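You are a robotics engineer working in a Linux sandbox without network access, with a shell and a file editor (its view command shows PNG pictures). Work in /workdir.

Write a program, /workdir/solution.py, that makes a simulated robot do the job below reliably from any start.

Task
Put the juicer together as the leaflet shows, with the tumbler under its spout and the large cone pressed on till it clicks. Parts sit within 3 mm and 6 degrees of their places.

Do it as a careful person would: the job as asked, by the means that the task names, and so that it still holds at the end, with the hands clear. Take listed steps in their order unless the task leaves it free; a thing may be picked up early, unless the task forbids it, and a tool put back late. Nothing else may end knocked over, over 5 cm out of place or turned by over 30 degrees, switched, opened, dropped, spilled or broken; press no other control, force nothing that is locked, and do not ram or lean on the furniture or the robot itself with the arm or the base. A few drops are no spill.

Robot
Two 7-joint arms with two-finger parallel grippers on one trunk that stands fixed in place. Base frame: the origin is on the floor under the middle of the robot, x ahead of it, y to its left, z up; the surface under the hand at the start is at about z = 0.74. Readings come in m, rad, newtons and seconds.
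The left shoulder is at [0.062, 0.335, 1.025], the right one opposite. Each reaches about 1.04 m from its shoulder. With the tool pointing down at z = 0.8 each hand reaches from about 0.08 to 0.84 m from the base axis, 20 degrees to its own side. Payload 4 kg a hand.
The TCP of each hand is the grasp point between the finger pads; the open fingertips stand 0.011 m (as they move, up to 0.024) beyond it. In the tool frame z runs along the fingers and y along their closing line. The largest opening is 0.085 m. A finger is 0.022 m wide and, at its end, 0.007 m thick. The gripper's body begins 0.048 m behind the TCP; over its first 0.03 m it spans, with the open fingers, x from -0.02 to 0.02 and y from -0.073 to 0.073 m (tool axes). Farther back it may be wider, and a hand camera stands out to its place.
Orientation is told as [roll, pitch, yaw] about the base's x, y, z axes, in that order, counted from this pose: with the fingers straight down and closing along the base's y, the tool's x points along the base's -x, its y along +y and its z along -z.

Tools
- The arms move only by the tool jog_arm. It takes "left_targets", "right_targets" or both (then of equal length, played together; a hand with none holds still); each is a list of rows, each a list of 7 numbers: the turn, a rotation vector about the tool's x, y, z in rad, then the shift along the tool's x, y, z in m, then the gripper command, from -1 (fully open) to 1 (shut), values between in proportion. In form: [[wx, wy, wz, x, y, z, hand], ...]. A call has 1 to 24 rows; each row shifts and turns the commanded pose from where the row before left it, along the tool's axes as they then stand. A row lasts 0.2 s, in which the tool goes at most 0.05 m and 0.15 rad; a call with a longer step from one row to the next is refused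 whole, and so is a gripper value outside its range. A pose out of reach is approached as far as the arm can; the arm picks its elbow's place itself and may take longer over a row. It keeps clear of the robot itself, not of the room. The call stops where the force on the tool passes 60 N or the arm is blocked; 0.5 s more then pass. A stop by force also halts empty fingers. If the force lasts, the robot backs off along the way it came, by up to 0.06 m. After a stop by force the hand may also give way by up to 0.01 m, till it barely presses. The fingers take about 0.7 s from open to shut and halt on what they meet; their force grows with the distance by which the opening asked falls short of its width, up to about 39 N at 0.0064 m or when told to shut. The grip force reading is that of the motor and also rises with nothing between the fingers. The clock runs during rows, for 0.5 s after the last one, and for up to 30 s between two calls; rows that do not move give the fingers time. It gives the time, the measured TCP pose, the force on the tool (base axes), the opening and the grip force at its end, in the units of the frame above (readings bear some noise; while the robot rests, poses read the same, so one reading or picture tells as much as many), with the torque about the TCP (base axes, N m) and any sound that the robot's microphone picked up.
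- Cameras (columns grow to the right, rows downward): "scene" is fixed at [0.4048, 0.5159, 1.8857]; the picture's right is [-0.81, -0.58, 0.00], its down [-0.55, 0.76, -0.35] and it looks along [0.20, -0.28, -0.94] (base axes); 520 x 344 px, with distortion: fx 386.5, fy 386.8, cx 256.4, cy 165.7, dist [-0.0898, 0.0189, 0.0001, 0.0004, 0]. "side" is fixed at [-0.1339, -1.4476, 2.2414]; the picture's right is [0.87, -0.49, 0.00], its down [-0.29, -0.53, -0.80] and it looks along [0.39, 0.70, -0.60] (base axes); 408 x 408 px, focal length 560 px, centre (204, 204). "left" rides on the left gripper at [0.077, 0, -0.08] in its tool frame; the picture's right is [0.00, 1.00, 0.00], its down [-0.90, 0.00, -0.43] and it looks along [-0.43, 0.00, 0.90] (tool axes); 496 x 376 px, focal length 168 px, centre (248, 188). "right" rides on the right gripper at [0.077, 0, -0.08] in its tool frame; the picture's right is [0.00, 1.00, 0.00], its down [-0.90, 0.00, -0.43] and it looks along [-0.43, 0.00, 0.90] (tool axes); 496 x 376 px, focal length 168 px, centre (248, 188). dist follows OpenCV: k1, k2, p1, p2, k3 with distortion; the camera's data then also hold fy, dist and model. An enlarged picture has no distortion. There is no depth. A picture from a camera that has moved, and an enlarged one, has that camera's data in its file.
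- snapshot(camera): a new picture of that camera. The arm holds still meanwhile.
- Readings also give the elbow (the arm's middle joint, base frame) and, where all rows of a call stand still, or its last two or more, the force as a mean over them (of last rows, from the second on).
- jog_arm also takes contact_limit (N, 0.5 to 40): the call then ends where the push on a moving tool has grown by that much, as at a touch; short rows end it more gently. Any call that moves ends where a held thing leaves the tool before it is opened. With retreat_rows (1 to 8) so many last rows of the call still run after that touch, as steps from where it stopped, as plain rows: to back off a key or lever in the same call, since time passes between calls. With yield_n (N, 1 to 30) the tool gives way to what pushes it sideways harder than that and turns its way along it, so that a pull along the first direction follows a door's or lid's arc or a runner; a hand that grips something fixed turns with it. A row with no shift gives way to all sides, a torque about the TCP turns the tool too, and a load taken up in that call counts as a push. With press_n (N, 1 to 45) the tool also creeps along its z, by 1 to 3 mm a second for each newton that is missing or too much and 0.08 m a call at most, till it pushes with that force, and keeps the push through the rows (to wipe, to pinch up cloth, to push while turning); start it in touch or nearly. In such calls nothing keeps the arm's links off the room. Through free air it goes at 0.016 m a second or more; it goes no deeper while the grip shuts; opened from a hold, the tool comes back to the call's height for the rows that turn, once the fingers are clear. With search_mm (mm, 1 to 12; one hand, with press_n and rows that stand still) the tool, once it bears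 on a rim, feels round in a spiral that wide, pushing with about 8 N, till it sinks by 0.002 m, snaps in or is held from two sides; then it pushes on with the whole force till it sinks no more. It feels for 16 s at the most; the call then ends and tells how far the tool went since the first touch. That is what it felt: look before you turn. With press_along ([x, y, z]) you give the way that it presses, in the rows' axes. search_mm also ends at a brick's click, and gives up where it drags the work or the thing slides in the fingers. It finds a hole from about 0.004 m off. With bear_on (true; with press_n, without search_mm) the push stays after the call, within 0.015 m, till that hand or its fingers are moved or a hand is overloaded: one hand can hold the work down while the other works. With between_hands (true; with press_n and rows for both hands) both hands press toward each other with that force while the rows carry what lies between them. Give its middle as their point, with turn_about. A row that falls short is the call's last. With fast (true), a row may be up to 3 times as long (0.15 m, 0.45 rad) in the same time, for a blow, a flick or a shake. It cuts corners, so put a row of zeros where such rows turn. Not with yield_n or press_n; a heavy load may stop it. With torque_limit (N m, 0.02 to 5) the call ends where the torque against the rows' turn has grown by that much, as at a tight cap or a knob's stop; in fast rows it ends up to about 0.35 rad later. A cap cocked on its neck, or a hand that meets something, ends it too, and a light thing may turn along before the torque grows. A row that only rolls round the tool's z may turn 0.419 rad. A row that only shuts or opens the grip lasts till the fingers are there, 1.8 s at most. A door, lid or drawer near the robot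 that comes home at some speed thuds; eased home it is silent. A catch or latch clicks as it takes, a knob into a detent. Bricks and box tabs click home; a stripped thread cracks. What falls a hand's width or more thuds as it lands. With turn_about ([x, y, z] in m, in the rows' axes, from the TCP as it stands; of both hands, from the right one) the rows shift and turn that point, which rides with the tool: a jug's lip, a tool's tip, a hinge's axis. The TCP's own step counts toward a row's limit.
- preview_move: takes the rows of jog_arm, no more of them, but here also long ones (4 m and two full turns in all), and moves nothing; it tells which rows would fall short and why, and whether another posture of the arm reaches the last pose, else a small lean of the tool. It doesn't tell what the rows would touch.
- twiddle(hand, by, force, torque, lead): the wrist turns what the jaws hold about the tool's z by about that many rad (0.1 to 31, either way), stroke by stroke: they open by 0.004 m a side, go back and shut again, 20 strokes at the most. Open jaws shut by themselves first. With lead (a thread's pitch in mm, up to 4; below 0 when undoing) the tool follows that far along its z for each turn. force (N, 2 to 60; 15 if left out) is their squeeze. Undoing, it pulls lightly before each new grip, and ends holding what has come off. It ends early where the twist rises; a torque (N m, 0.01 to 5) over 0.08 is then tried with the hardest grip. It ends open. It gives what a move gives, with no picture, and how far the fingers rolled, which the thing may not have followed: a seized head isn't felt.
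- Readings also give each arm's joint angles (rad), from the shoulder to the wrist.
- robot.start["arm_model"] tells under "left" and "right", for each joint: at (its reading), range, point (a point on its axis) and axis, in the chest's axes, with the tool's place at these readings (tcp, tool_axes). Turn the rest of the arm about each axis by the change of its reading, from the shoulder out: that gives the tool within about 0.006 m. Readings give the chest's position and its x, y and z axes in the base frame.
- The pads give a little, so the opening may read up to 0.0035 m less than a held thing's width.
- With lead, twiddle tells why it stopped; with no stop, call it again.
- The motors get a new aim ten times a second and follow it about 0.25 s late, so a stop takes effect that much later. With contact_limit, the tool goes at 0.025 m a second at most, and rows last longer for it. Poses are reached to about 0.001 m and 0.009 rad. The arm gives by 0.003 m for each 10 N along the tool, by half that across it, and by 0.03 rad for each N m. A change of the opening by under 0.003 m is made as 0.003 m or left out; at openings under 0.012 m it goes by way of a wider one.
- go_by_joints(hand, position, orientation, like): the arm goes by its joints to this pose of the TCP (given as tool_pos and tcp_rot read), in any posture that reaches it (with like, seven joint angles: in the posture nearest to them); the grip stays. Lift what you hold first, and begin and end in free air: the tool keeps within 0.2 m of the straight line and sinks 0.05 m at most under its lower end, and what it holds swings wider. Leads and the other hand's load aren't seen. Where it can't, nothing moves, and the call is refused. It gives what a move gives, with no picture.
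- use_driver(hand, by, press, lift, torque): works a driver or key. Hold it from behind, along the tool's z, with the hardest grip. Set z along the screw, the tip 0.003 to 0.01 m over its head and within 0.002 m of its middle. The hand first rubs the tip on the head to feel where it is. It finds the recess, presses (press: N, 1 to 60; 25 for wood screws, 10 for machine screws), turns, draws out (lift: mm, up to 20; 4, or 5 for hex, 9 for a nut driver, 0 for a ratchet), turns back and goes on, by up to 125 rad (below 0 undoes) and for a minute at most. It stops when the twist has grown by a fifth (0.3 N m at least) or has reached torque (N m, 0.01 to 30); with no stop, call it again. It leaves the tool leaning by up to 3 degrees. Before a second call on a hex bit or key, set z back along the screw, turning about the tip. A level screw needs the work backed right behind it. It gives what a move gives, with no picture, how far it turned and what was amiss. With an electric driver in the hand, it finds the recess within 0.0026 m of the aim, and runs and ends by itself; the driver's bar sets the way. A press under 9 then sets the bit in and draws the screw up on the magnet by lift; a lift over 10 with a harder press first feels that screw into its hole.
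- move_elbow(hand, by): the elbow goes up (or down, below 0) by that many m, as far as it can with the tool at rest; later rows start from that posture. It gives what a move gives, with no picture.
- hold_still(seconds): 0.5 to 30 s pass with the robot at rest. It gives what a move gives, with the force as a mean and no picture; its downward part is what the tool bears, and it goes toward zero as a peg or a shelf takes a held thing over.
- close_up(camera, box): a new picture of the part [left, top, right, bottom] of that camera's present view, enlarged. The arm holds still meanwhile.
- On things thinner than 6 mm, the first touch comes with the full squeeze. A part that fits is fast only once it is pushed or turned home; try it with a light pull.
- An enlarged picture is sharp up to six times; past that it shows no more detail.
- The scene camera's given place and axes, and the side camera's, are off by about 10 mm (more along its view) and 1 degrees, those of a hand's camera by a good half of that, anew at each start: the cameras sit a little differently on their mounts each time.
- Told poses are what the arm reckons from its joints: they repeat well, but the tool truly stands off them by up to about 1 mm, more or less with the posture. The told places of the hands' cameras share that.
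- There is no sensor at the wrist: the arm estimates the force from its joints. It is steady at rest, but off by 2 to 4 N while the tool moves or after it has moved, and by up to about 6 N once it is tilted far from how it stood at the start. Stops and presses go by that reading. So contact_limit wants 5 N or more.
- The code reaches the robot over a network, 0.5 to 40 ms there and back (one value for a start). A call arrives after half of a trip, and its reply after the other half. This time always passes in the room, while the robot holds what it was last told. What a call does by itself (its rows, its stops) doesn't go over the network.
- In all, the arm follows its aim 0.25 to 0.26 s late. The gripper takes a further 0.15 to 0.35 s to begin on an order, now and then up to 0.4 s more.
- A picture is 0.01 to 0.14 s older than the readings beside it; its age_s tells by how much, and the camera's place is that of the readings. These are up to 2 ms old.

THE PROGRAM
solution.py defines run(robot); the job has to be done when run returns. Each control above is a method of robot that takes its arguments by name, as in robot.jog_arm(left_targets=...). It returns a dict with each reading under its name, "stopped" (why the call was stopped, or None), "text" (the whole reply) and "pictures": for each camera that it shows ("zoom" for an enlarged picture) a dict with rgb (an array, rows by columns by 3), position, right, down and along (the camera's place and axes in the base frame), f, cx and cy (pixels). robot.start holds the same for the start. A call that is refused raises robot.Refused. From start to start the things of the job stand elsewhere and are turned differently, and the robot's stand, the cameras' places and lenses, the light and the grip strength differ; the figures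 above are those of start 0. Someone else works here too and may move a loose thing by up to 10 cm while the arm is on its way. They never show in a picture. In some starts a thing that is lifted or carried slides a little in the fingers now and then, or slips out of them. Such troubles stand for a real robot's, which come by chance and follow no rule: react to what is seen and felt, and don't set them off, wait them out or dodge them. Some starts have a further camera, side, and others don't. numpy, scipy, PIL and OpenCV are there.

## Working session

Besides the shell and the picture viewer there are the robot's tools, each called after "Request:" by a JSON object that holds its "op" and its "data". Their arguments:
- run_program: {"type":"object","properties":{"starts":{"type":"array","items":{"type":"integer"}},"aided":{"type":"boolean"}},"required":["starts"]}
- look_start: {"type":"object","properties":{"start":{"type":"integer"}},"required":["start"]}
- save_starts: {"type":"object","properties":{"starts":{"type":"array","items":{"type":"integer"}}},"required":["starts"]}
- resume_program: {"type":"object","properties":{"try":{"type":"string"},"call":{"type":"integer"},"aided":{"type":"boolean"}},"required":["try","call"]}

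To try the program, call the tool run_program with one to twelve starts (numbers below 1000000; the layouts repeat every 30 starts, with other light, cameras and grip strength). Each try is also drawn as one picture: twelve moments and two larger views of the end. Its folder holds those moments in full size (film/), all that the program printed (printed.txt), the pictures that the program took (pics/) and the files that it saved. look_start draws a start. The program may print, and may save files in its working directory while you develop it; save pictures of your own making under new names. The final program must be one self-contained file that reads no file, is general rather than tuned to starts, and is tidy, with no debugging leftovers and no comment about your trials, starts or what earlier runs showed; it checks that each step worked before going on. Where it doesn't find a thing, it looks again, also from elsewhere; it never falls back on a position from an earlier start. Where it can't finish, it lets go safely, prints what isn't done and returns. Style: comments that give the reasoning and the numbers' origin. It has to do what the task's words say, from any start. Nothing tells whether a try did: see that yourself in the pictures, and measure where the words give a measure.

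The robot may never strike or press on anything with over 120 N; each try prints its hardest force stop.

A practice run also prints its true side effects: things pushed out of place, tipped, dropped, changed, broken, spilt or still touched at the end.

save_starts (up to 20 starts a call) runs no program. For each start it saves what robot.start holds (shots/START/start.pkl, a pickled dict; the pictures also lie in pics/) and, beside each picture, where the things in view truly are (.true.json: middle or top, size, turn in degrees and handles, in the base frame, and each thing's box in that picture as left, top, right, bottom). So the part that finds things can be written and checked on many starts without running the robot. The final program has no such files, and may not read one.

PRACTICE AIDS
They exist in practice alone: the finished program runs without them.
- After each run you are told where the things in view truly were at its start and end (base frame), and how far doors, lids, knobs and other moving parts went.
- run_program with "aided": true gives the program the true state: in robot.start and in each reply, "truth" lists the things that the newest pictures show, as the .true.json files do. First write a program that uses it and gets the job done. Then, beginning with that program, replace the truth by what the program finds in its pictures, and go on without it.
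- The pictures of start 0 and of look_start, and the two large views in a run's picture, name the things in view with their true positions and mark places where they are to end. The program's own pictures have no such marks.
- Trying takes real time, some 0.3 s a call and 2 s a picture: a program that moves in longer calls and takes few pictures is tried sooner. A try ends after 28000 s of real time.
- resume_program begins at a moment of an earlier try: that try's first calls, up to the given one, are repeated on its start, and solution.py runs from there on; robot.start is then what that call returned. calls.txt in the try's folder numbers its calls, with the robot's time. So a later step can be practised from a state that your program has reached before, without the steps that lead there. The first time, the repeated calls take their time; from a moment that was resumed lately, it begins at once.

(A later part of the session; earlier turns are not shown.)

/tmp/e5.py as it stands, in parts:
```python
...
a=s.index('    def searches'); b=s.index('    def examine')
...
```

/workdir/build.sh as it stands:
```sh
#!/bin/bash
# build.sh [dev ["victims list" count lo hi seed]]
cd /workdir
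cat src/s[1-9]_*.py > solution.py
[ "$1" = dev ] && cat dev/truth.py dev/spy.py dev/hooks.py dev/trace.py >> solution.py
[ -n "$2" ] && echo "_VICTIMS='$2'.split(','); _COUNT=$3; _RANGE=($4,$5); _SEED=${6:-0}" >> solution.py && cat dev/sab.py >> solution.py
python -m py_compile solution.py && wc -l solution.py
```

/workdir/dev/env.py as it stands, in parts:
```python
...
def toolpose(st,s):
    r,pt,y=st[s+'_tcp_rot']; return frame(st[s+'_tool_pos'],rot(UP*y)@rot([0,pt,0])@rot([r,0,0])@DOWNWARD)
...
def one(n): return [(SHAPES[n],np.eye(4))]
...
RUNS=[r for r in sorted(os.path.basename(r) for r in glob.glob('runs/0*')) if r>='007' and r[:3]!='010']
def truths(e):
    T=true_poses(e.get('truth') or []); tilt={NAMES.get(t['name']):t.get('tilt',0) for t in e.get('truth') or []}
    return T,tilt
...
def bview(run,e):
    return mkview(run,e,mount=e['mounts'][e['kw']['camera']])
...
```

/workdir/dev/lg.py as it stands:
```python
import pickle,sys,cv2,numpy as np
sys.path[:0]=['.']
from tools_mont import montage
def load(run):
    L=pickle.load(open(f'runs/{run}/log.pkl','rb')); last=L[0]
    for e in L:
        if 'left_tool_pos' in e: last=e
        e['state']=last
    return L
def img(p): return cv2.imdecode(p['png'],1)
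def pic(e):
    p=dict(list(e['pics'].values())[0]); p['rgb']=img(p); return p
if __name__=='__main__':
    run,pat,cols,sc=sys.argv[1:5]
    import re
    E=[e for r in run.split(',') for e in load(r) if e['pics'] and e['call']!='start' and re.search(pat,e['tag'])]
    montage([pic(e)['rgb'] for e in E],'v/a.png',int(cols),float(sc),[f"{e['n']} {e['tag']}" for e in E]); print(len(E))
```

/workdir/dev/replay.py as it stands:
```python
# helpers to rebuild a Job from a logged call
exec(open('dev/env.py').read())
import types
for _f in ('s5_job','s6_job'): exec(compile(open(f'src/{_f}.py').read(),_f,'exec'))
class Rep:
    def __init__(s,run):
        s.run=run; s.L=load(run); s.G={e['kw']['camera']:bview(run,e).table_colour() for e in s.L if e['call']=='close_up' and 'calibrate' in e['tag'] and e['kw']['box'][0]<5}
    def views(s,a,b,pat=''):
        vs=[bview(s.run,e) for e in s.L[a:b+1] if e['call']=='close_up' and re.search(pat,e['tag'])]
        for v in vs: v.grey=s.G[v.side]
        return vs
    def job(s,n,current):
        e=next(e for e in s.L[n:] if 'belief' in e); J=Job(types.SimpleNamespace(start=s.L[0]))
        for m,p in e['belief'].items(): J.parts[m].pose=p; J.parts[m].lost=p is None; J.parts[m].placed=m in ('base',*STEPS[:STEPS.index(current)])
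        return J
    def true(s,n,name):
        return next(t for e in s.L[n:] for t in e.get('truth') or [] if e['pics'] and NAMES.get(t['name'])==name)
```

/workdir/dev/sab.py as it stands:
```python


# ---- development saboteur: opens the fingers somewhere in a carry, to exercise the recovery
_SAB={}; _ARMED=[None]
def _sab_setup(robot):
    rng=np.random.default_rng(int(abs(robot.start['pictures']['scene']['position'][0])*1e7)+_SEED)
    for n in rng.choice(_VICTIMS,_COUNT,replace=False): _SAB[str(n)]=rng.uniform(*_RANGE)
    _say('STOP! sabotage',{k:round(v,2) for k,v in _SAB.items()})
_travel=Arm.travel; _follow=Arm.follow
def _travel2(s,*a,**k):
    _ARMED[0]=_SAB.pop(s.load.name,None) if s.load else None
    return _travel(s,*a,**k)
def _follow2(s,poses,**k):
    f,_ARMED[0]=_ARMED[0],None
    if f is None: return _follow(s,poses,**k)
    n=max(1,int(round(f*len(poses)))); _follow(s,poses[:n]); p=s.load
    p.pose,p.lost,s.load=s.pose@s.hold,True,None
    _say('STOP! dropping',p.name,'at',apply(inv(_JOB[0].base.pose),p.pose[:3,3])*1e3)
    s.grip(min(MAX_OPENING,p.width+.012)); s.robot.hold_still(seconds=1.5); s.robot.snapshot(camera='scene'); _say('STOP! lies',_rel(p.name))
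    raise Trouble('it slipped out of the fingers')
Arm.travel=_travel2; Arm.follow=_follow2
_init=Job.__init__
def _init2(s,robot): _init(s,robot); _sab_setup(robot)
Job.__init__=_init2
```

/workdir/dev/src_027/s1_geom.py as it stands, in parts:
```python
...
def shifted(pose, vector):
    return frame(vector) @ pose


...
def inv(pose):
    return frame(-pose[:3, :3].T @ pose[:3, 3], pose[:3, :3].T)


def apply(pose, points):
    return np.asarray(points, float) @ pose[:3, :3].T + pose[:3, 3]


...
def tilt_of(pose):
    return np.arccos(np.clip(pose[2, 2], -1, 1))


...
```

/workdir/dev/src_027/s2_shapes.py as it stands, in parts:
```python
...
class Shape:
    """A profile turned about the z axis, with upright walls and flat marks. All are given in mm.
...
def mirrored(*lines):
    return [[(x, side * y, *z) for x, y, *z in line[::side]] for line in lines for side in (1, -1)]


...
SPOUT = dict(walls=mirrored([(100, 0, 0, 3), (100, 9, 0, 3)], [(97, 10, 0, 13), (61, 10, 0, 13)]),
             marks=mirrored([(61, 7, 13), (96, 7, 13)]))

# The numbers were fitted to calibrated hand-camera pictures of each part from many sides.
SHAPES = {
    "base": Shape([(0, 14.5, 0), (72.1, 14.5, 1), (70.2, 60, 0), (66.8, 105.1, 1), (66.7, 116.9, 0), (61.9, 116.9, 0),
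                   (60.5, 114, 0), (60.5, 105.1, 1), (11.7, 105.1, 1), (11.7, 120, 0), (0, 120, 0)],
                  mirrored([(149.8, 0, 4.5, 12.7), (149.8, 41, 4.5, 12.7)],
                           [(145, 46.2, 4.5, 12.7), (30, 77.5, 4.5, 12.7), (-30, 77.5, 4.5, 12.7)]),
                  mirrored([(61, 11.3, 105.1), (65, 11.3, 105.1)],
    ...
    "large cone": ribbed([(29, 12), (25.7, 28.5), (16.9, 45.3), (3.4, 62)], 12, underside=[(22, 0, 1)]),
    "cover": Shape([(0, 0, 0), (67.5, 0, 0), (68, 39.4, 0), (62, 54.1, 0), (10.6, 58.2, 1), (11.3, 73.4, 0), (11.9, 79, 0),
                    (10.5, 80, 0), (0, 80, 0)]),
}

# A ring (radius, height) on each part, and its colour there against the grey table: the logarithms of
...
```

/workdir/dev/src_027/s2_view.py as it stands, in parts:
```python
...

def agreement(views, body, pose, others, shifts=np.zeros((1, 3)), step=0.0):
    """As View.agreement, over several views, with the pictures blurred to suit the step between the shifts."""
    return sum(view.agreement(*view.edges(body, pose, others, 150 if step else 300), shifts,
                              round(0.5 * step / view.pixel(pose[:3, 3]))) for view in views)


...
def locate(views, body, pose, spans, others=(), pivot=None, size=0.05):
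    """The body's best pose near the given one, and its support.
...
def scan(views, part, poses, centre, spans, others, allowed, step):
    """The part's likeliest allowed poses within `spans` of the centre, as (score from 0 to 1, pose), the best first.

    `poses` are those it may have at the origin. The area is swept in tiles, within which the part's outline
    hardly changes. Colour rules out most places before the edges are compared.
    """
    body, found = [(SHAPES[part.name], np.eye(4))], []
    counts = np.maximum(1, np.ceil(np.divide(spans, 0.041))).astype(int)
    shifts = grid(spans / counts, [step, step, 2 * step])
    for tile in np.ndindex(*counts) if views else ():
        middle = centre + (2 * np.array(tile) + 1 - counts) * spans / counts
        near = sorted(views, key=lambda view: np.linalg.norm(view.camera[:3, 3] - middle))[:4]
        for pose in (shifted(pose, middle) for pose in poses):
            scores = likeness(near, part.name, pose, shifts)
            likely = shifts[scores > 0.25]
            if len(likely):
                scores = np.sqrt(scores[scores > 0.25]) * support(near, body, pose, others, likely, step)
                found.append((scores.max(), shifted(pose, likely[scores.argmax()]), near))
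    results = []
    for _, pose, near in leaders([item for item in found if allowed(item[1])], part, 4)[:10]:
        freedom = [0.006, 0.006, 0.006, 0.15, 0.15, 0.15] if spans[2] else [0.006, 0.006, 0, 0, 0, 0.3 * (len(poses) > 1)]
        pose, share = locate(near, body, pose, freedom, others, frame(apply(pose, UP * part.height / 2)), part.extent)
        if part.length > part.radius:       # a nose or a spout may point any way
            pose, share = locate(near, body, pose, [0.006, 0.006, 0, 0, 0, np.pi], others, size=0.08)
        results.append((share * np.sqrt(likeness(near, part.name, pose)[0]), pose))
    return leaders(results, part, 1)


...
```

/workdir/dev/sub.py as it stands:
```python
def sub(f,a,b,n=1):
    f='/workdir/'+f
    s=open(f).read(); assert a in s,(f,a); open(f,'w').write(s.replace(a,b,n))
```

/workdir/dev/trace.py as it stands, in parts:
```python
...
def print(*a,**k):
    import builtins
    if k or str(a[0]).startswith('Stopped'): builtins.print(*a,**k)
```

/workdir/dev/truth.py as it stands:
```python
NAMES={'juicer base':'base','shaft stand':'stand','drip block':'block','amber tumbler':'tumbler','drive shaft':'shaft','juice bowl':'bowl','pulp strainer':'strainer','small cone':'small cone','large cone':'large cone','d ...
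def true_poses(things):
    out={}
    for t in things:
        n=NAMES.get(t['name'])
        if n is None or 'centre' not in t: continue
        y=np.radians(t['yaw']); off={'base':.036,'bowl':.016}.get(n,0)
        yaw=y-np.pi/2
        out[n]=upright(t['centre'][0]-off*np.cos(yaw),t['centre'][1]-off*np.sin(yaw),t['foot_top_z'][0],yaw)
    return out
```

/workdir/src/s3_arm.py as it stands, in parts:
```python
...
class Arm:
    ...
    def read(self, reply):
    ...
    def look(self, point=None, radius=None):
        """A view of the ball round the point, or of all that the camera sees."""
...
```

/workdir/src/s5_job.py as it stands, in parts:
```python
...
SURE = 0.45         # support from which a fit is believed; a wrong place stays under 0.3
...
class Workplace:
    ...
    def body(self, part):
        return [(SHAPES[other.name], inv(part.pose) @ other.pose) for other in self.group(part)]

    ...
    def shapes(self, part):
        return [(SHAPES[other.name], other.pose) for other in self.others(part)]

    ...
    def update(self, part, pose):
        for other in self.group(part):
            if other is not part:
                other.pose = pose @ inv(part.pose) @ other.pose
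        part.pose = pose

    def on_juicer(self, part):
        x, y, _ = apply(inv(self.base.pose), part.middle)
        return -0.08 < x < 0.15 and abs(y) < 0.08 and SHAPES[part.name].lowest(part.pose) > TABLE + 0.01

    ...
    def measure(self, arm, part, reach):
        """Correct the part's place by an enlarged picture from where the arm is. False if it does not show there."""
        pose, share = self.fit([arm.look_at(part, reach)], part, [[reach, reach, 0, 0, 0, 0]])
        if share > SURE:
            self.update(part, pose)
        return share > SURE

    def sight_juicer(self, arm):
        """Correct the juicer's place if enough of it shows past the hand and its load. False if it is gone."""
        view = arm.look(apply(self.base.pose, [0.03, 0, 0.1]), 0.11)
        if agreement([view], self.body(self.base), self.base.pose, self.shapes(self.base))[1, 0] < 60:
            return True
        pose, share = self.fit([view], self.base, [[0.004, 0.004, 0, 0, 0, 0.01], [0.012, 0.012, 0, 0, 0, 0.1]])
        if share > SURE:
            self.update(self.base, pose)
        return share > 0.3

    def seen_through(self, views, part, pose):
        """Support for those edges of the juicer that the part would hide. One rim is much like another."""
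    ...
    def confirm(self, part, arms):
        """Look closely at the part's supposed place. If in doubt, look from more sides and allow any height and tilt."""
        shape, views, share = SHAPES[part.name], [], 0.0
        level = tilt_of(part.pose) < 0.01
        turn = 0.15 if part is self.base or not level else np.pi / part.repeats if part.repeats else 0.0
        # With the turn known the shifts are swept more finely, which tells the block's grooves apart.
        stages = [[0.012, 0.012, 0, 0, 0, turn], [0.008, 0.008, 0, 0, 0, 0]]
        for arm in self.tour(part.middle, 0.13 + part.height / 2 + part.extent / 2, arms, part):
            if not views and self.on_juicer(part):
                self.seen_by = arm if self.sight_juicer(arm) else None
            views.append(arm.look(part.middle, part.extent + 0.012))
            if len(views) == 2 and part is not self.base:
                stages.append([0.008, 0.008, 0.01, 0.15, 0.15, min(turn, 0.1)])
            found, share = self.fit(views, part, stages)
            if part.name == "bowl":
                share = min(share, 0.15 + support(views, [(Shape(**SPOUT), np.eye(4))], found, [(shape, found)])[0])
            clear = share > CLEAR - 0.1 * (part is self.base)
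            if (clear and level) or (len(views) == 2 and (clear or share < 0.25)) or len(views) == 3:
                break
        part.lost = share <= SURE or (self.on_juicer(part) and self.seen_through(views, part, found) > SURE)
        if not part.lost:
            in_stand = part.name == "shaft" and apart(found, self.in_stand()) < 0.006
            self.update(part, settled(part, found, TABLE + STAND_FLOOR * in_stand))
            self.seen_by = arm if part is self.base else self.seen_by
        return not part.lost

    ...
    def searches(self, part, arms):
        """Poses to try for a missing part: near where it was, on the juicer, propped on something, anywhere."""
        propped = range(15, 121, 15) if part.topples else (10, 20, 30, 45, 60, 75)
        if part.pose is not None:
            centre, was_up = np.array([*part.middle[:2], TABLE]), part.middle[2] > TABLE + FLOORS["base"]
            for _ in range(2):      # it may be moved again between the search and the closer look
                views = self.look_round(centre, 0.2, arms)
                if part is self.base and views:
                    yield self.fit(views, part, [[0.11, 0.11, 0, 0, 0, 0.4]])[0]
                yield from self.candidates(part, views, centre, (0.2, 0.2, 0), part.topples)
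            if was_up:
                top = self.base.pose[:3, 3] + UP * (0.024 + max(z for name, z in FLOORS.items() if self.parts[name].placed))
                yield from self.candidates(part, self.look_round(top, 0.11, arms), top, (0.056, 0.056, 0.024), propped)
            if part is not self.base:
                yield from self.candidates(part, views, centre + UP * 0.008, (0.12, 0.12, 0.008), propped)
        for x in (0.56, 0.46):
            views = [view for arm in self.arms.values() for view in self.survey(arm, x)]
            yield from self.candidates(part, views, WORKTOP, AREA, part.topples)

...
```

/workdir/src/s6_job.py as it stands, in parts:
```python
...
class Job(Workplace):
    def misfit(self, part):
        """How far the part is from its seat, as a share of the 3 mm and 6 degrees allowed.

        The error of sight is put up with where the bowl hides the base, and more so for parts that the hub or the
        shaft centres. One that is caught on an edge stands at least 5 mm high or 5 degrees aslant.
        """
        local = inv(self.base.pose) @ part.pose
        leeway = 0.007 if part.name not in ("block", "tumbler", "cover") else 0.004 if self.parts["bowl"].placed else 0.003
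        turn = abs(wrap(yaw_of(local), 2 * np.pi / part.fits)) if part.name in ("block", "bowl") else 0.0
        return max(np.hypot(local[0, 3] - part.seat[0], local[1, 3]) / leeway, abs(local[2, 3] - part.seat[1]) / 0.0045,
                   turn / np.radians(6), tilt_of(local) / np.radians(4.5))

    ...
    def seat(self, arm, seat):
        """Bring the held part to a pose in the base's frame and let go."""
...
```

```bash
cd /workdir && cat > dev/t_cov.py <<'EOF'
exec(open('dev/replay.py').read())
KNOB=Shape([(0,58.2,0),(10.6,58.2,1),(11.3,73.4,0),(11.9,79,0),(10.5,80,0),(0,80,0)])
A=[]
for run in [r for r in RUNS if re.search(sys.argv[1],r)]:
    R=Rep(run); S=[e['n'] for e in R.L if 'lower:cover' in e['tag'] and 'seat' in e['tag']]
    if not S: continue
    E=[e for e in R.L[S[-1]:] if e['call']=='close_up' and e['tag'].endswith('confirm:cover')]
    if not E: continue
    e=E[0]; J=R.job(e['n'],'cover'); V=[bview(run,x) for x in E[:2]]; v=V[0]; T,tl=truths(e)
    if 'large cone' not in T:
        T['large cone']=next(truths(x)[0]['large cone'] for x in R.L[::-1] if 'large cone' in truths(x)[0])
    cov,cone=J.parts['cover'],J.parts['large cone']; sp=[.004,.004,0,0,0,0]
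    ax=np.mean([T[n][:2,3] for n in ('base','shaft','small cone','large cone') if n in T],0)
    true=T['cover'][:2,3]-ax
    p1,s1=locate([v],one('cover'),cov.pose,sp,J.shapes(cov))
    p2,s2=locate(V,one('cover'),cov.pose,sp,J.shapes(cov))
    pk,sk=locate([v],[(KNOB,np.eye(4))],cov.pose,sp)
    pc,sc=locate([v],one('large cone'),cone.pose,sp,[(KNOB,pk)])
    row=np.array([true,(p1-J.base.pose)[:2,3]-true,(p2-J.base.pose)[:2,3]-true,(pk-J.base.pose)[:2,3]-true,(p1-pc)[:2,3]-true,(pk-pc)[:2,3]-true])*1e3
    print(run[-8:],v.side[0],*row,f'{s1:.2f} {sk:.2f} {sc:.2f} {J.seen_through([v],cov,p1):.2f}',flush=True)
    if np.abs(row).max()<8: A.append(row)
print('true one two knob one-cone knob-cone'); print(*np.mean(A,0)); print(*np.std(A,0).round(2).tolist())
EOF
python dev/t_cov.py '^02[5-8]'
```

```text
start100 l [0.0 2.1] [ 1.2 -1.6] [ 1.2 -1.6] [ 0.3 -1.7] [ 0.7 -0.1] [-0.2 -0.3] 0.74 0.90 0.28 0.36
start101 l [-2.9 -0.1] [1.8 1.2] [1.7 1.0] [1.9 1.2] [-0.2 -0.3] [-0.1 -0.3] 0.62 0.90 0.16 0.20
start102 l [-1.0 -1.3] [1.1 2.2] [-0.5  2.8] [0.4 1.6] [1.2 0.7] [0.5 0.1] 0.69 0.90 0.19 0.28
start103 l [-0.7 -1.1] [1.7 0.6] [ 0.3 -0.7] [0.8 0.1] [1.2 0.5] [ 0.3 -0.0] 0.67 0.90 0.15 0.24
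start104 l [ 0.0 -2.1] [0.7 1.6] [0.7 1.3] [-0.6  1.4] [1.3 0.6] [-0.0  0.5] 0.64 0.90 0.18 0.21
_start92 l [0.0 0.0] [1.0 0.3] [0.7 1.0] [-0.1  0.1] [ 1.1 -0.1] [-0.0 -0.2] 0.67 0.90 0.21 0.27
_start94 l [-2.0  0.7] [ 1.2 -0.2] [0.8 0.6] [ 0.4 -0.7] [ 1.2 -0.2] [ 0.3 -0.8] 0.63 0.90 0.21 0.18
_start95 l [-2.5  0.1] [ 0.7 -1.3] [ 0.7 -1.3] [ 0.6 -1.2] [0.3 0.3] [0.2 0.3] 0.77 0.90 0.33 0.22
_start96 l [-2.7  0.1] [2.3 1.6] [2.3 1.6] [1.7 1.5] [0.7 0.6] [0.1 0.5] 0.75 0.90 0.32 0.33
_start97 l [-1.0  1.1] [ 1.2 -0.1] [-0.6 -0.1] [ 0.2 -0.3] [1.2 0.4] [0.1 0.3] 0.67 0.90 0.26 0.30
_start98 l [-2.0  0.2] [ 1.9 -0.1] [0.6 1.1] [ 1.2 -0.4] [1.6 0.3] [ 1.0 -0.1] 0.67 0.90 0.27 0.28
_start99 l [ 1.0 -1.7] [-0.3  1.2] [-1.1  1.3] [-1.3  0.9] [0.4 0.6] [-0.7  0.4] 0.64 0.90 0.29 0.36
start105 l [ 1.5 -0.4] [0.5 0.0] [-1.2 -1.5] [-0.2 -0.2] [0.3 0.5] [-0.4  0.3] 0.75 0.90 0.25 0.34
start106 l [-1.2 -0.1] [0.3 0.3] [-0.9 -0.3] [0.4 0.3] [-0.4  0.0] [-0.4  0.1] 0.64 0.90 0.14 0.24
start107 l [-0.9 -0.5] [0.4 0.7] [-1.4  0.2] [-0.4  0.3] [ 0.6 -0.0] [-0.2 -0.4] 0.66 0.90 0.25 0.29
start108 l [0.5 0.8] [-0.5 -0.0] [-1.6  0.4] [-1.3 -0.7] [0.9 0.6] [ 0.1 -0.1] 0.68 0.90 0.23 0.31
start109 l [0.3 0.0] [0.8 0.7] [-0.7  0.1] [0.1 0.3] [1.0 0.9] [0.3 0.5] 0.70 0.90 0.21 0.26
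start120 l [ 0.5 -0.6] [0.6 1.4] [0.0 0.1] [0.6 0.2] [0.2 1.3] [0.3 0.1] 0.62 0.90 0.15 0.31
start121 r [ 1.0 -0.9] [-1.7  0.3] [-0.1 -0.3] [-0.7  0.7] [-1.1 -0.2] [-0.2  0.2] 0.58 0.90 0.17 0.21
start122 l [-1.0  1.0] [-0.1 -0.6] [-0.2 -0.5] [-0.2 -0.6] [-0.4 -0.5] [-0.5 -0.5] 0.75 0.90 0.22 0.33
start123 l [ 0.0 -0.4] [ 0.1 -0.6] [ 0.1 -0.4] [ 0.2 -0.6] [-0.3 -0.3] [-0.3 -0.4] 0.63 0.90 0.18 0.26
start124 l [ 1.0 -0.8] [-0.2  0.9] [-0.7  0.9] [-0.8  0.7] [0.3 0.7] [-0.4  0.5] 0.70 0.90 0.22 0.25
start126 l [-1.7  0.1] [ 1.3 -0.3] [-0.7 -0.7] [ 0.2 -0.3] [1.6 0.0] [0.5 0.1] 0.69 0.90 0.22 0.36
start125 l [-0.5 -0.9] [-0.5  1.1] [0.5 0.4] [-0.6  1.2] [-0.8  0.3] [-0.8  0.5] 0.68 0.90 0.21 0.33
start127 l [1.0 0.1] [-0.2  0.2] [-0.2  0.2] [-0.3  0.1] [-0.2  0.0] [-0.3  0.0] 0.75 0.90 0.28 0.41
start128 l [-1.0  0.2] [1.4 0.4] [-1.0  0.4] [-0.2  0.1] [1.3 0.8] [-0.2  0.4] 0.67 0.90 0.21 0.30
start129 l [ 0.5 -0.2] [-0.0  0.2] [-0.9 -0.6] [-0.0  0.1] [-1.1  0.5] [-1.0  0.5] 0.68 0.90 0.13 0.19
start130 l [ 1.0 -0.9] [0.6 0.4] [-0.5  1.1] [-0.3  0.1] [0.7 0.3] [-0.2  0.0] 0.71 0.90 0.28 0.41
start131 l [0.0 1.1] [-0.8  0.0] [-0.8  0.0] [-0.8  0.0] [-0.1  0.1] [-0.1  0.1] 0.77 0.90 0.30 0.33
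start132 l [3.0 0.7] [-1.4 -0.0] [-1.9  0.2] [-1.6 -0.9] [-0.4  0.5] [-0.5 -0.4] 0.64 0.90 0.19 0.29
start133 l [ 1.3 -0.1] [-0.1  0.0] [-0.4 -0.9] [-0.1  0.0] [-0.4 -0.1] [-0.4 -0.1] 0.67 0.90 0.21 0.31
start134 l [-1.5  0.9] [ 0.0 -0.2] [ 0.0 -0.2] [ 0.0 -0.2] [0.0 0.2] [0.0 0.2] 0.76 0.90 0.24 0.27
start135 l [-1.0 -0.4] [-0.3  0.1] [-0.3  0.1] [-0.3  0.1] [-0.7  0.1] [-0.7  0.1] 0.73 0.90 0.15 0.23
start136 l [0.3 0.4] [ 0.5 -0.2] [ 0.5 -0.2] [-0.2 -0.4] [ 0.8 -0.2] [ 0.1 -0.4] 0.74 0.90 0.27 0.37
_start98 l [0.0 0.7] [ 0.0 -0.2] [-1.0  0.6] [-0.7 -0.4] [1.0 0.4] [0.3 0.2] 0.70 0.90 0.23 0.32
start128 l [-1.0 -0.1] [-0.8 -0.8] [-0.8 -0.4] [ 0.0 -0.7] [-0.5 -0.7] [ 0.3 -0.6] 0.70 0.90 0.25 0.37
start132 l [1.0 0.2] [-1.2  0.7] [-1.9 -0.9] [-1.3 -0.0] [-0.4  1.2] [-0.5  0.5] 0.64 0.89 0.16 0.31
start137 l [-0.9 -1.0] [1.0 2.3] [-0.7  1.1] [0.3 1.5] [0.2 1.4] [-0.5  0.5] 0.59 0.90 0.12 0.17
start138 l [-1.5 -0.2] [0.4 0.3] [-0.5  1.7] [0.4 0.4] [0.4 0.3] [0.4 0.3] 0.62 0.90 0.10 0.17
start139 l [-0.7  0.0] [-0.6  0.0] [-0.6  0.0] [-0.7 -0.0] [-0.4  0.3] [-0.5  0.3] 0.80 0.90 0.20 0.21
start151 l [-1.0  0.2] [-0.0  0.2] [-0.0  0.2] [-0.0  0.2] [0.3 0.5] [0.3 0.5] 0.77 0.90 0.23 0.33
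start152 l [0.0 0.0] [-0.5 -0.2] [-0.3  0.0] [-0.4 -0.2] [-0.4 -0.0] [-0.3 -0.0] 0.66 0.90 0.13 0.25
start153 l [ 2.0 -1.7] [1.6 2.2] [1.5 2.3] [0.1 1.6] [1.1 1.0] [-0.5  0.4] 0.58 0.90 0.16 0.22
start154 l [-0.5  0.2] [2.3 1.1] [-0.8  0.1] [0.6 0.7] [1.7 0.6] [-0.0  0.1] 0.63 0.90 0.11 0.30
start155 l [ 0.0 -0.4] [0.3 0.3] [0.3 0.3] [-0.6  0.1] [0.4 0.1] [-0.4 -0.1] 0.72 0.90 0.26 0.32
start156 l [-2.0  0.1] [2.6 0.8] [0.7 1.8] [1.3 0.5] [1.8 0.8] [0.6 0.5] 0.59 0.90 0.16 0.23
true one two knob one-cone knob-cone
[-0.3 -0.1] [0.4 0.4] [-0.2  0.3] [-0.0  0.1] [0.4 0.3] [-0.1  0.1]
[1.25, 0.8] [0.98, 0.82] [0.9, 0.94] [0.73, 0.74] [0.77, 0.45] [0.4, 0.33]
```

```bash
cd /workdir && cat > dev/t_cov2.py <<'EOF'
exec(open('dev/replay.py').read())
KNOB=Shape([(0,58.2,0),(10.6,58.2,1),(11.3,73.4,0),(11.9,79,0),(10.5,80,0),(0,80,0)])
A=[]
for run in [r for r in RUNS if re.search(sys.argv[1],r)]:
    R=Rep(run)
    for e in [e for e in R.L if e['call']=='close_up' and e['tag'].endswith('seat:cover/sight_juicer:cover')]:
        J=R.job(e['n'],'cover'); v=bview(run,e); T,tl=truths(e); vh=bview(run,R.L[e['n']-1]) if R.L[e['n']-1]['pics'] else v
        cov,cone=J.parts['cover'],J.parts['large cone']; sp=[.004,.004,0,0,0,0]
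        ax=np.mean([T[n][:2,3] for n in ('base','shaft','small cone','large cone') if n in T],0)
        true=T['cover'][:2,3]-ax
        pk,sk=locate([vh],[(KNOB,np.eye(4))],cov.pose,sp)
        pz,sz=locate([vh],[(KNOB,np.eye(4))],cov.pose,[.004,.004,.004,0,0,0])
        pc,sc=locate([v],one('large cone'),cone.pose,sp,[(KNOB,pk)])
        pb,sb=locate([v],J.body(J.base),J.base.pose,sp,[(KNOB,pk)])
        row=np.array([true,(cov.pose-J.base.pose)[:2,3]-true,(pk-J.base.pose)[:2,3]-true,(pz-J.base.pose)[:2,3]-true,(pk-pc)[:2,3]-true,(pz-pc)[:2,3]-true,(pk-pb)[:2,3]-true])*1e3
        print(run[-8:],v.side[0],*row,f'{sk:.2f} {sc:.2f} {sb:.2f}',tl['cover'],flush=True)
        if np.abs(row).max()<8: A.append(row)
print('true now knob knobz knob-cone knobz-cone knob-base'); print(*np.mean(A,0)); print(*np.std(A,0).round(2).tolist())
EOF
python dev/t_cov2.py '^02[6-8]'
```

```text
start105 l [-1.5  0.6] [ 0.7 -0.7] [ 0.8 -0.7] [ 0.6 -0.7] [ 0.6 -0.2] [ 0.4 -0.2] [ 1.0 -0.5] 0.79 0.32 0.52 0
start106 l [ 0.8 -0.1] [0.4 1.1] [0.4 1.1] [0.1 1.4] [0.8 0.9] [0.5 1.2] [0.9 2.5] 0.87 0.27 0.30 0
start107 l [-0.9  0.5] [0.3 0.1] [0.3 0.1] [0.3 0.1] [ 0.3 -0.3] [ 0.3 -0.3] [0.6 0.2] 0.87 0.31 0.44 1
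start108 l [ 0.0 -1.2] [-0.9 -0.1] [-0.8 -0.2] [-0.2 -0.8] [-0.6  0.2] [ 0.1 -0.4] [-0.2  0.3] 0.83 0.32 0.46 2
start108 l [-0.5  1.8] [-0.4 -1.1] [-0.4 -1.1] [-0.3 -1.1] [ 0.9 -0.5] [ 0.9 -0.5] [ 2.4 -1.7] 0.86 0.33 0.38 0
start109 l [0.3 0.0] [-0.3 -0.1] [-0.3 -0.1] [-0.1 -0.1] [-0.2  0.2] [-0.1  0.1] [ 0.6 -0.7] 0.85 0.31 0.39 1
start120 l [-0.5  0.4] [0.4 0.3] [0.4 0.3] [0.2 0.3] [0.1 0.1] [-0.1  0.1] [0.2 0.3] 0.83 0.27 0.43 0
start121 l [1.0 1.1] [-0.5 -0.6] [-0.4 -0.9] [-0.4 -0.6] [-0.3 -0.5] [-0.4 -0.3] [ 0.2 -0.9] 0.83 0.16 0.39 0
start122 l [-1.0 -1.0] [ 0.9 -0.2] [0.4 0.0] [ 0.5 -0.0] [0.4 0.1] [0.5 0.0] [1.0 0.4] 0.83 0.37 0.40 0
start123 l [-1.0  0.6] [ 0.7 -0.8] [ 0.7 -0.8] [ 0.6 -0.8] [ 0.5 -0.9] [ 0.4 -0.9] [1.1 0.3] 0.81 0.25 0.31 0
start124 l [ 2.0 -0.8] [-0.7  0.3] [-0.8  0.4] [-0.5  0.3] [-0.3  0.4] [-0.1  0.4] [0.0 1.0] 0.83 0.32 0.45 0
start126 l [1.3 0.1] [-0.8  0.4] [-0.8  0.5] [-0.7  0.5] [-0.6  0.3] [-0.6  0.2] [-0.6 -0.0] 0.87 0.28 0.50 2
start125 l [ 0.5 -1.9] [0.5 1.2] [0.4 1.1] [-0.0  1.2] [-0.2  0.6] [-0.7  0.6] [0.5 0.8] 0.83 0.33 0.42 0
start127 l [0.0 1.1] [ 1.1 -0.7] [ 1.1 -0.7] [ 1.2 -0.7] [ 0.7 -0.6] [ 0.8 -0.6] [ 1.7 -0.5] 0.79 0.37 0.39 0
start128 l [-1.0  0.2] [-0.2 -0.7] [-0.3 -0.6] [-0.2 -0.7] [-0.5 -0.3] [-0.4 -0.4] [ 1.0 -1.2] 0.83 0.26 0.42 0
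start129 l [-0.5 -0.2] [ 1.8 -0.1] [ 1.7 -0.1] [1.4 0.1] [ 0.6 -0.2] [0.2 0.0] [ 2.0 -0.7] 0.81 0.19 0.36 0
start130 l [-1.0  0.1] [1.4 0.4] [1.4 0.4] [1.9 0.2] [ 0.9 -0.6] [ 1.4 -0.8] [ 1.0 -0.6] 0.80 0.38 0.55 0
start131 l [1.0 0.1] [-0.2 -1.1] [-0.4 -1.0] [ 0.1 -1.3] [ 0.6 -0.4] [ 1.0 -0.6] [-1.1 -0.8] 0.79 0.40 0.43 0
start132 l [ 2.0 -0.3] [-2.0 -0.2] [-2.0 -0.2] [-1.4 -0.6] [-0.4  0.3] [ 0.1 -0.1] [-1.4  0.3] 0.85 0.26 0.45 0
start133 l [0.3 0.9] [-1.6 -0.5] [-1.6 -0.5] [-1.5 -0.6] [-0.7 -0.2] [-0.7 -0.2] [-1.0 -0.1] 0.87 0.33 0.43 1
start134 l [-1.5 -0.1] [ 0.3 -0.4] [ 0.3 -0.3] [ 0.2 -0.3] [ 0.6 -0.5] [ 0.4 -0.5] [ 1.1 -0.9] 0.84 0.32 0.44 0
start135 l [ 0.0 -0.4] [ 0.1 -0.2] [-0.0 -0.2] [-0.2 -0.2] [-0.2 -0.0] [-0.4 -0.0] [-0.0  0.1] 0.79 0.27 0.48 0
start136 l [1.3 0.4] [-0.5 -0.7] [-0.6 -0.7] [-0.4 -0.8] [-0.2 -0.6] [-0.1 -0.7] [-0.2 -0.4] 0.82 0.39 0.49 0
_start98 l [ 3.0 -1.3] [-1.7  1.1] [-1.6  1.1] [-1.7  1.2] [-1.0  1.3] [-1.0  1.4] [-1.5  1.3] 0.81 0.28 0.44 5
start128 l [ 0.0 -0.1] [-0.1  0.2] [-0.1  0.3] [-0.1  0.3] [ 0.2 -0.2] [ 0.2 -0.2] [ 0.6 -0.3] 0.85 0.37 0.48 0
start132 l [-0.0  0.2] [-0.4  0.2] [-0.6  0.2] [ 0.1 -0.2] [0.1 0.1] [ 0.8 -0.4] [-0.7  0.0] 0.83 0.25 0.45 0
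start137 l [0.1 0.0] [0.7 0.8] [0.5 0.5] [0.3 0.6] [0.4 0.3] [0.2 0.3] [1.1 0.4] 0.87 0.16 0.26 0
start138 l [-1.5  0.8] [ 0.2 -0.5] [ 0.1 -0.5] [ 0.0 -0.4] [ 0.3 -0.3] [ 0.1 -0.3] [1.1 0.0] 0.80 0.24 0.31 0
start139 l [0.3 0.0] [-0.8 -0.7] [-0.8 -0.7] [-0.8 -0.7] [-0.4 -0.4] [-0.4 -0.4] [-0.5  0.4] 0.86 0.27 0.35 1
start151 l [-2.0  0.2] [ 0.7 -0.3] [ 0.8 -0.4] [ 0.9 -0.5] [ 1.0 -0.1] [ 1.2 -0.2] [ 1.7 -0.5] 0.90 0.31 0.47 1
start152 l [0.0 0.0] [ 0.1 -0.1] [ 0.0 -0.1] [-0.2 -0.0] [0.1 0.1] [-0.1  0.2] [0.7 0.1] 0.83 0.26 0.34 0
start153 l [-1.0 -0.7] [0.1 1.1] [-0.1  1.0] [0.0 1.0] [ 0.4 -0.2] [ 0.4 -0.2] [0.8 1.4] 0.77 0.29 0.25 0
start153 l [ 0.5 -1.7] [-0.0  1.8] [0.1 1.9] [0.4 1.8] [-0.2  0.1] [ 0.2 -0.0] [0.5 1.0] 0.86 0.30 0.31 3
start154 l [0.5 0.2] [ 0.3 -0.2] [ 0.1 -0.2] [-0.2 -0.2] [-0.2  0.1] [-0.5  0.2] [-0.7  1.4] 0.84 0.26 0.35 0
start155 l [ 0.0 -1.4] [-0.1  0.2] [-0.1  0.1] [-0.0  0.1] [0.5 0.1] [0.6 0.1] [0.8 1.2] 0.83 0.38 0.43 0
start156 l [ 2.0 -0.9] [-0.6  1.3] [-0.6  1.3] [-0.9  1.3] [-1.5  1.3] [-1.7  1.4] [0.0 1.1] 0.82 0.20 0.36 3
true now knob knobz knob-cone knobz-cone knob-base
[ 0.1 -0.1] [-0.0  0.0] [-0.1  0.0] [-0.0 -0.0] [ 0.1 -0.0] [ 0.1 -0.1] [0.4 0.1]
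[1.11, 0.81] [0.81, 0.71] [0.78, 0.7] [0.73, 0.74] [0.56, 0.49] [0.63, 0.53] [0.92, 0.86]
```

```bash
cd /workdir && python - <<'EOF'
exec(open('dev/sub.py').read())
sub('src/s2_shapes.py','''    "cover": Shape([(0, 0, 0), (67.5, 0, 0), (68, 39.4, 0), (62, 54.1, 0), (10.6, 58.2, 1), (11.3, 73.4, 0), (11.9, 79, 0),
                    (10.5, 80, 0), (0, 80, 0)]),
}
''','''    "cover": Shape([(0, 0, 0), (67.5, 0, 0), (68, 39.4, 0), (62, 54.1, 0), *KNOB]),
    "knob": Shape([(0, 58.2, 0), *KNOB]),
    "spout": Shape(**SPOUT),
}
''')
sub('src/s2_shapes.py','''             marks=mirrored([(61, 7, 13), (96, 7, 13)]))
''','''             marks=mirrored([(61, 7, 13), (96, 7, 13)]))
KNOB = [(10.6, 58.2, 1), (11.3, 73.4, 0), (11.9, 79, 0), (10.5, 80, 0), (0, 80, 0)]
''')
sub('src/s5_job.py','''        view = arm.look(apply(self.base.pose, [0.03, 0, 0.1]), 0.11)
''','''        view = arm.look(apply(self.base.pose, [0.03, 0, 0.1]), 0.11)
        cone, cover = self.parts["large cone"], self.parts["cover"]
        if cone.placed and not (cover.placed or cover.lost) and self.on_juicer(cover):
            # The cone shows faintly through the cover, all round the knob.
            pose, share = locate([view], alone("large cone"), cone.pose, level(0.004), [(SHAPES["knob"], cover.pose)])
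            if share > 0.08:
                self.update(self.base, shifted(self.base.pose, (pose - cone.pose)[:3, 3]))
            return True
''')
sub('src/s5_job.py','''[[0.004, 0.004, 0, 0, 0, 0.01], [0.012, 0.012, 0, 0, 0, 0.1]]''','''[level(0.004, 0.01), level(0.012, 0.1)]''')
sub('src/s5_job.py','''[[reach, reach, 0, 0, 0, 0]]''','''[level(reach)]''')
sub('src/s5_job.py','''[[0.012, 0.012, 0, 0, 0, turn], [0.008, 0.008, 0, 0, 0, 0]]''','''[level(0.012, turn), level(0.008)]''')
sub('src/s5_job.py','''[[0.11, 0.11, 0, 0, 0, 0.4]]''','''[level(0.11, 0.4)]''')
sub('src/s5_job.py','''        level = tilt_of(part.pose) < 0.01
        turn = 0.15 if part is self.base or not level else''','''        standing = tilt_of(part.pose) < 0.01
        turn = 0.15 if part is self.base or not standing else''')
sub('src/s5_job.py','''(clear and level)''','''(clear and standing)''')
sub('src/s5_job.py','''[(Shape(**SPOUT), np.eye(4))]''','''alone("spout")''')
sub('src/s5_job.py','''        part.lost = share <= SURE or (self.on_juicer(part) and self.seen_through(views, part, found) > SURE)
''','''        if share > SURE and self.on_juicer(part):
            if part.name == "cover":    # its rim is easily taken for the strainer's, but the dark knob is unmistakable
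                found, share = locate(views[:1], alone("knob"), found, level(0.004))
            elif self.seen_through(views, part, found) > SURE:
                share = 0.0
        part.lost = share <= SURE
''')
sub('src/s2_view.py','''def agreement(views, body,''','''def alone(name):
    """A body of one shape."""
    return [(SHAPES[name], np.eye(4))]


def level(shift, turn=0.0):
    """Spans for `locate` that keep a body's height and tilt."""
    return [shift, shift, 0, 0, 0, turn]


def agreement(views, body,''')
sub('src/s2_view.py','''body, found = [(SHAPES[part.name], np.eye(4))], []''','''body, found = alone(part.name), []''')
sub('src/s2_view.py','''[0.006, 0.006, 0, 0, 0, 0.3 * (len(poses) > 1)]''','''level(0.006, 0.3 * (len(poses) > 1))''')
sub('src/s2_view.py','''[0.006, 0.006, 0, 0, 0, np.pi]''','''level(0.006, np.pi)''')
sub('src/s6_job.py','''        leeway = 0.007 if part.name not in ("block", "tumbler", "cover") else 0.004 if self.parts["bowl"].placed else 0.003
''','''        if part.seat[0]:
            leeway = 0.004 if self.parts["bowl"].placed else 0.003
        else:
            leeway = 0.003 if part.name == "cover" else 0.007
''')
EOF
sed -i 's/\blevel(/flat(/g' src/*.py; grep -n "flat\b" src/*.py | cut -c1-150; grep -n "touch\|settle(shifted" src/s6_job.py
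```

```text
src/s2_shapes.py:9:    """A profile turned about the z axis, with upright walls and flat marks. All are given in mm.
src/s2_view.py:120:def flat(shift, turn=0.0):
src/s2_view.py:240:        freedom = [0.006, 0.006, 0.006, 0.15, 0.15, 0.15] if spans[2] else flat(0.006, 0.3 * (len(poses) > 1))
src/s2_view.py:243:            pose, share = locate(near, body, pose, flat(0.006, np.pi), others, size=0.08)
src/s5_job.py:175:        pose, share = self.fit([arm.look_at(part, reach)], part, [flat(reach)])
src/s5_job.py:186:            pose, share = locate([view], alone("large cone"), cone.pose, flat(0.004), [(SHAPES["knob"], cover.pose)])
src/s5_job.py:192:        pose, share = self.fit([view], self.base, [flat(0.004, 0.01), flat(0.012, 0.1)])
src/s5_job.py:212:        stages = [flat(0.012, turn), flat(0.008)]
src/s5_job.py:227:                found, share = locate(views[:1], alone("knob"), found, flat(0.004))
src/s5_job.py:249:                    yield self.fit(views, part, [flat(0.11, 0.4)])[0]
165:        """Down till the part touches. If that is too soon, feel round for the way in. Returns the height left."""
192:                arm.line(raised(arm.pose, 0.004))       # turning in touch would drag the light base along
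225:        if part.name == "cover":        # it has 2 mm of play, and touching down pushes the outstretched arm aside
227:            arm.settle(shifted(arm.pose, [x, y, 0.001]))
```

```bash
cd /workdir && cat > dev/offs3.py <<'EOF'
exec(open('dev/env.py').read())
name='cover'
for run in [r for r in RUNS if re.search(sys.argv[1],r)]:
    L=load(run); W=[e for e in L if re.search(f'seat:{name}.*lower',e['tag'])]
    if not W: continue
    e=W[0]; b=next(x for x in L[e['n']::-1] if x['pics']); a=next(x for x in L[e['n']+1:] if x['pics'])
    s=next(k[:-8] for k in e['kw'] if k.endswith('_targets'))
    hold=inv(toolpose(b['state'],s))@b['belief'][name]; B=a['belief']['base'][:3,3]+[0,0,.156]
    T=true_poses(a['truth']); ax=np.mean([T[n][:2,3] for n in ('base','shaft','small cone','large cone') if n in T],0)
    print(run[-3:],*[f"{((toolpose(x,s)@hold)[:3,3]-B)*1e3}{'*' if x[s+'_finger_gap']>.026 else ''}" for x in L[e['n']-1:a['n']-3]],'true',(T[name][:2,3]-ax)*1e3)
EOF
python dev/offs3.py '^028'
```

```text
128 [ 0.1  0.2 56.6] [0.4 0.3 0.0] [-0.1  0.7  1.1] [-0.3  0.3  0.7] [-0.4 -0.4  0.8]* true [-1.0 -0.1]
132 [-0.8 -0.2 56.8] [ 0.9 -0.1 -0.6] [-0.1 -0.7 -0.0] [-0.4 -0.1  0.7] [-0.0  0.2  0.5] [-0.3 -0.0  0.4]* true [1.0 0.2]
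137 [ 0.1 -0.1 56.8] [ 1.4 -0.9  0.6] [-0.5  0.5  0.9] [-0.8  0.2  1.0] [-0.7  0.2  1.1] [-0.1 -0.1  1.6]* true [-0.9 -1.0]
138 [ 0.4  0.2 56.9] [1.0 0.1 0.1] [-0.6  0.4  0.5] [0.2 0.2 1.8] [-0.6 -0.0  1.0] [-0.8  0.1  1.5]* true [-1.5 -0.2]
139 [ 0.4  0.1 57.4] [ 1.0 -0.2  0.0] [-0.9  0.7  0.5] [-0.8  0.6  0.6] [-0.2  0.6  1.6] [-0.3 -0.3  1.7]* true [-0.7  0.0]
151 [-0.3 -0.8 57.4] [ 1.4 -1.1 -0.4] [-0.9  0.6  0.6] [-1.0  0.4  0.5] [-1.0  0.4  0.8] [-0.2 -0.1  0.8]* true [-1.0  0.2]
152 [ 0.2  0.4 57.0] [-0.0  0.2 -0.0] [-0.1  0.3  0.5] [-0.1  0.0  0.9] [-0.1  0.0  1.1]* true [0.0 0.0]
153 [-0.2 -0.1 57.3] [-0.7 -0.6  0.0] [0.1 0.8 0.5] [0.2 0.6 0.7] [-0.3 -0.7  1.8] [-0.3 -0.6  1.5]* true [-1.0 -0.7]
154 [ 0.5 -0.4 56.4] [ 1.2  0.3 -0.4] [-0.1 -0.3  0.4] [-0.1 -0.5  0.7] [-0.1 -0.5  0.6] [0.6 0.4 0.5]* true [-0.5  0.2]
155 [-0.4 -0.2 56.9] [ 0.3 -0.2  0.1] [-0.9 -0.4  0.8] [ 0.2 -0.2  0.5] [ 0.1 -0.3  1.0] [ 0.3 -0.4  1.2]* true [ 0.0 -0.4]
156 [-0.1  0.4 57.0] [-0.1  0.1 -0.1] [-1.0 -0.3  0.3] [-0.8 -0.4  0.5] [-0.1  0.2  1.6] [0.3 0.1 1.6]* true [-2.0  0.1]
```

```bash
cd /workdir && ./build.sh dev && mkdir -p dev/src_029 && cp src/*.py dev/src_029/
```

```text
1824 solution.py
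```

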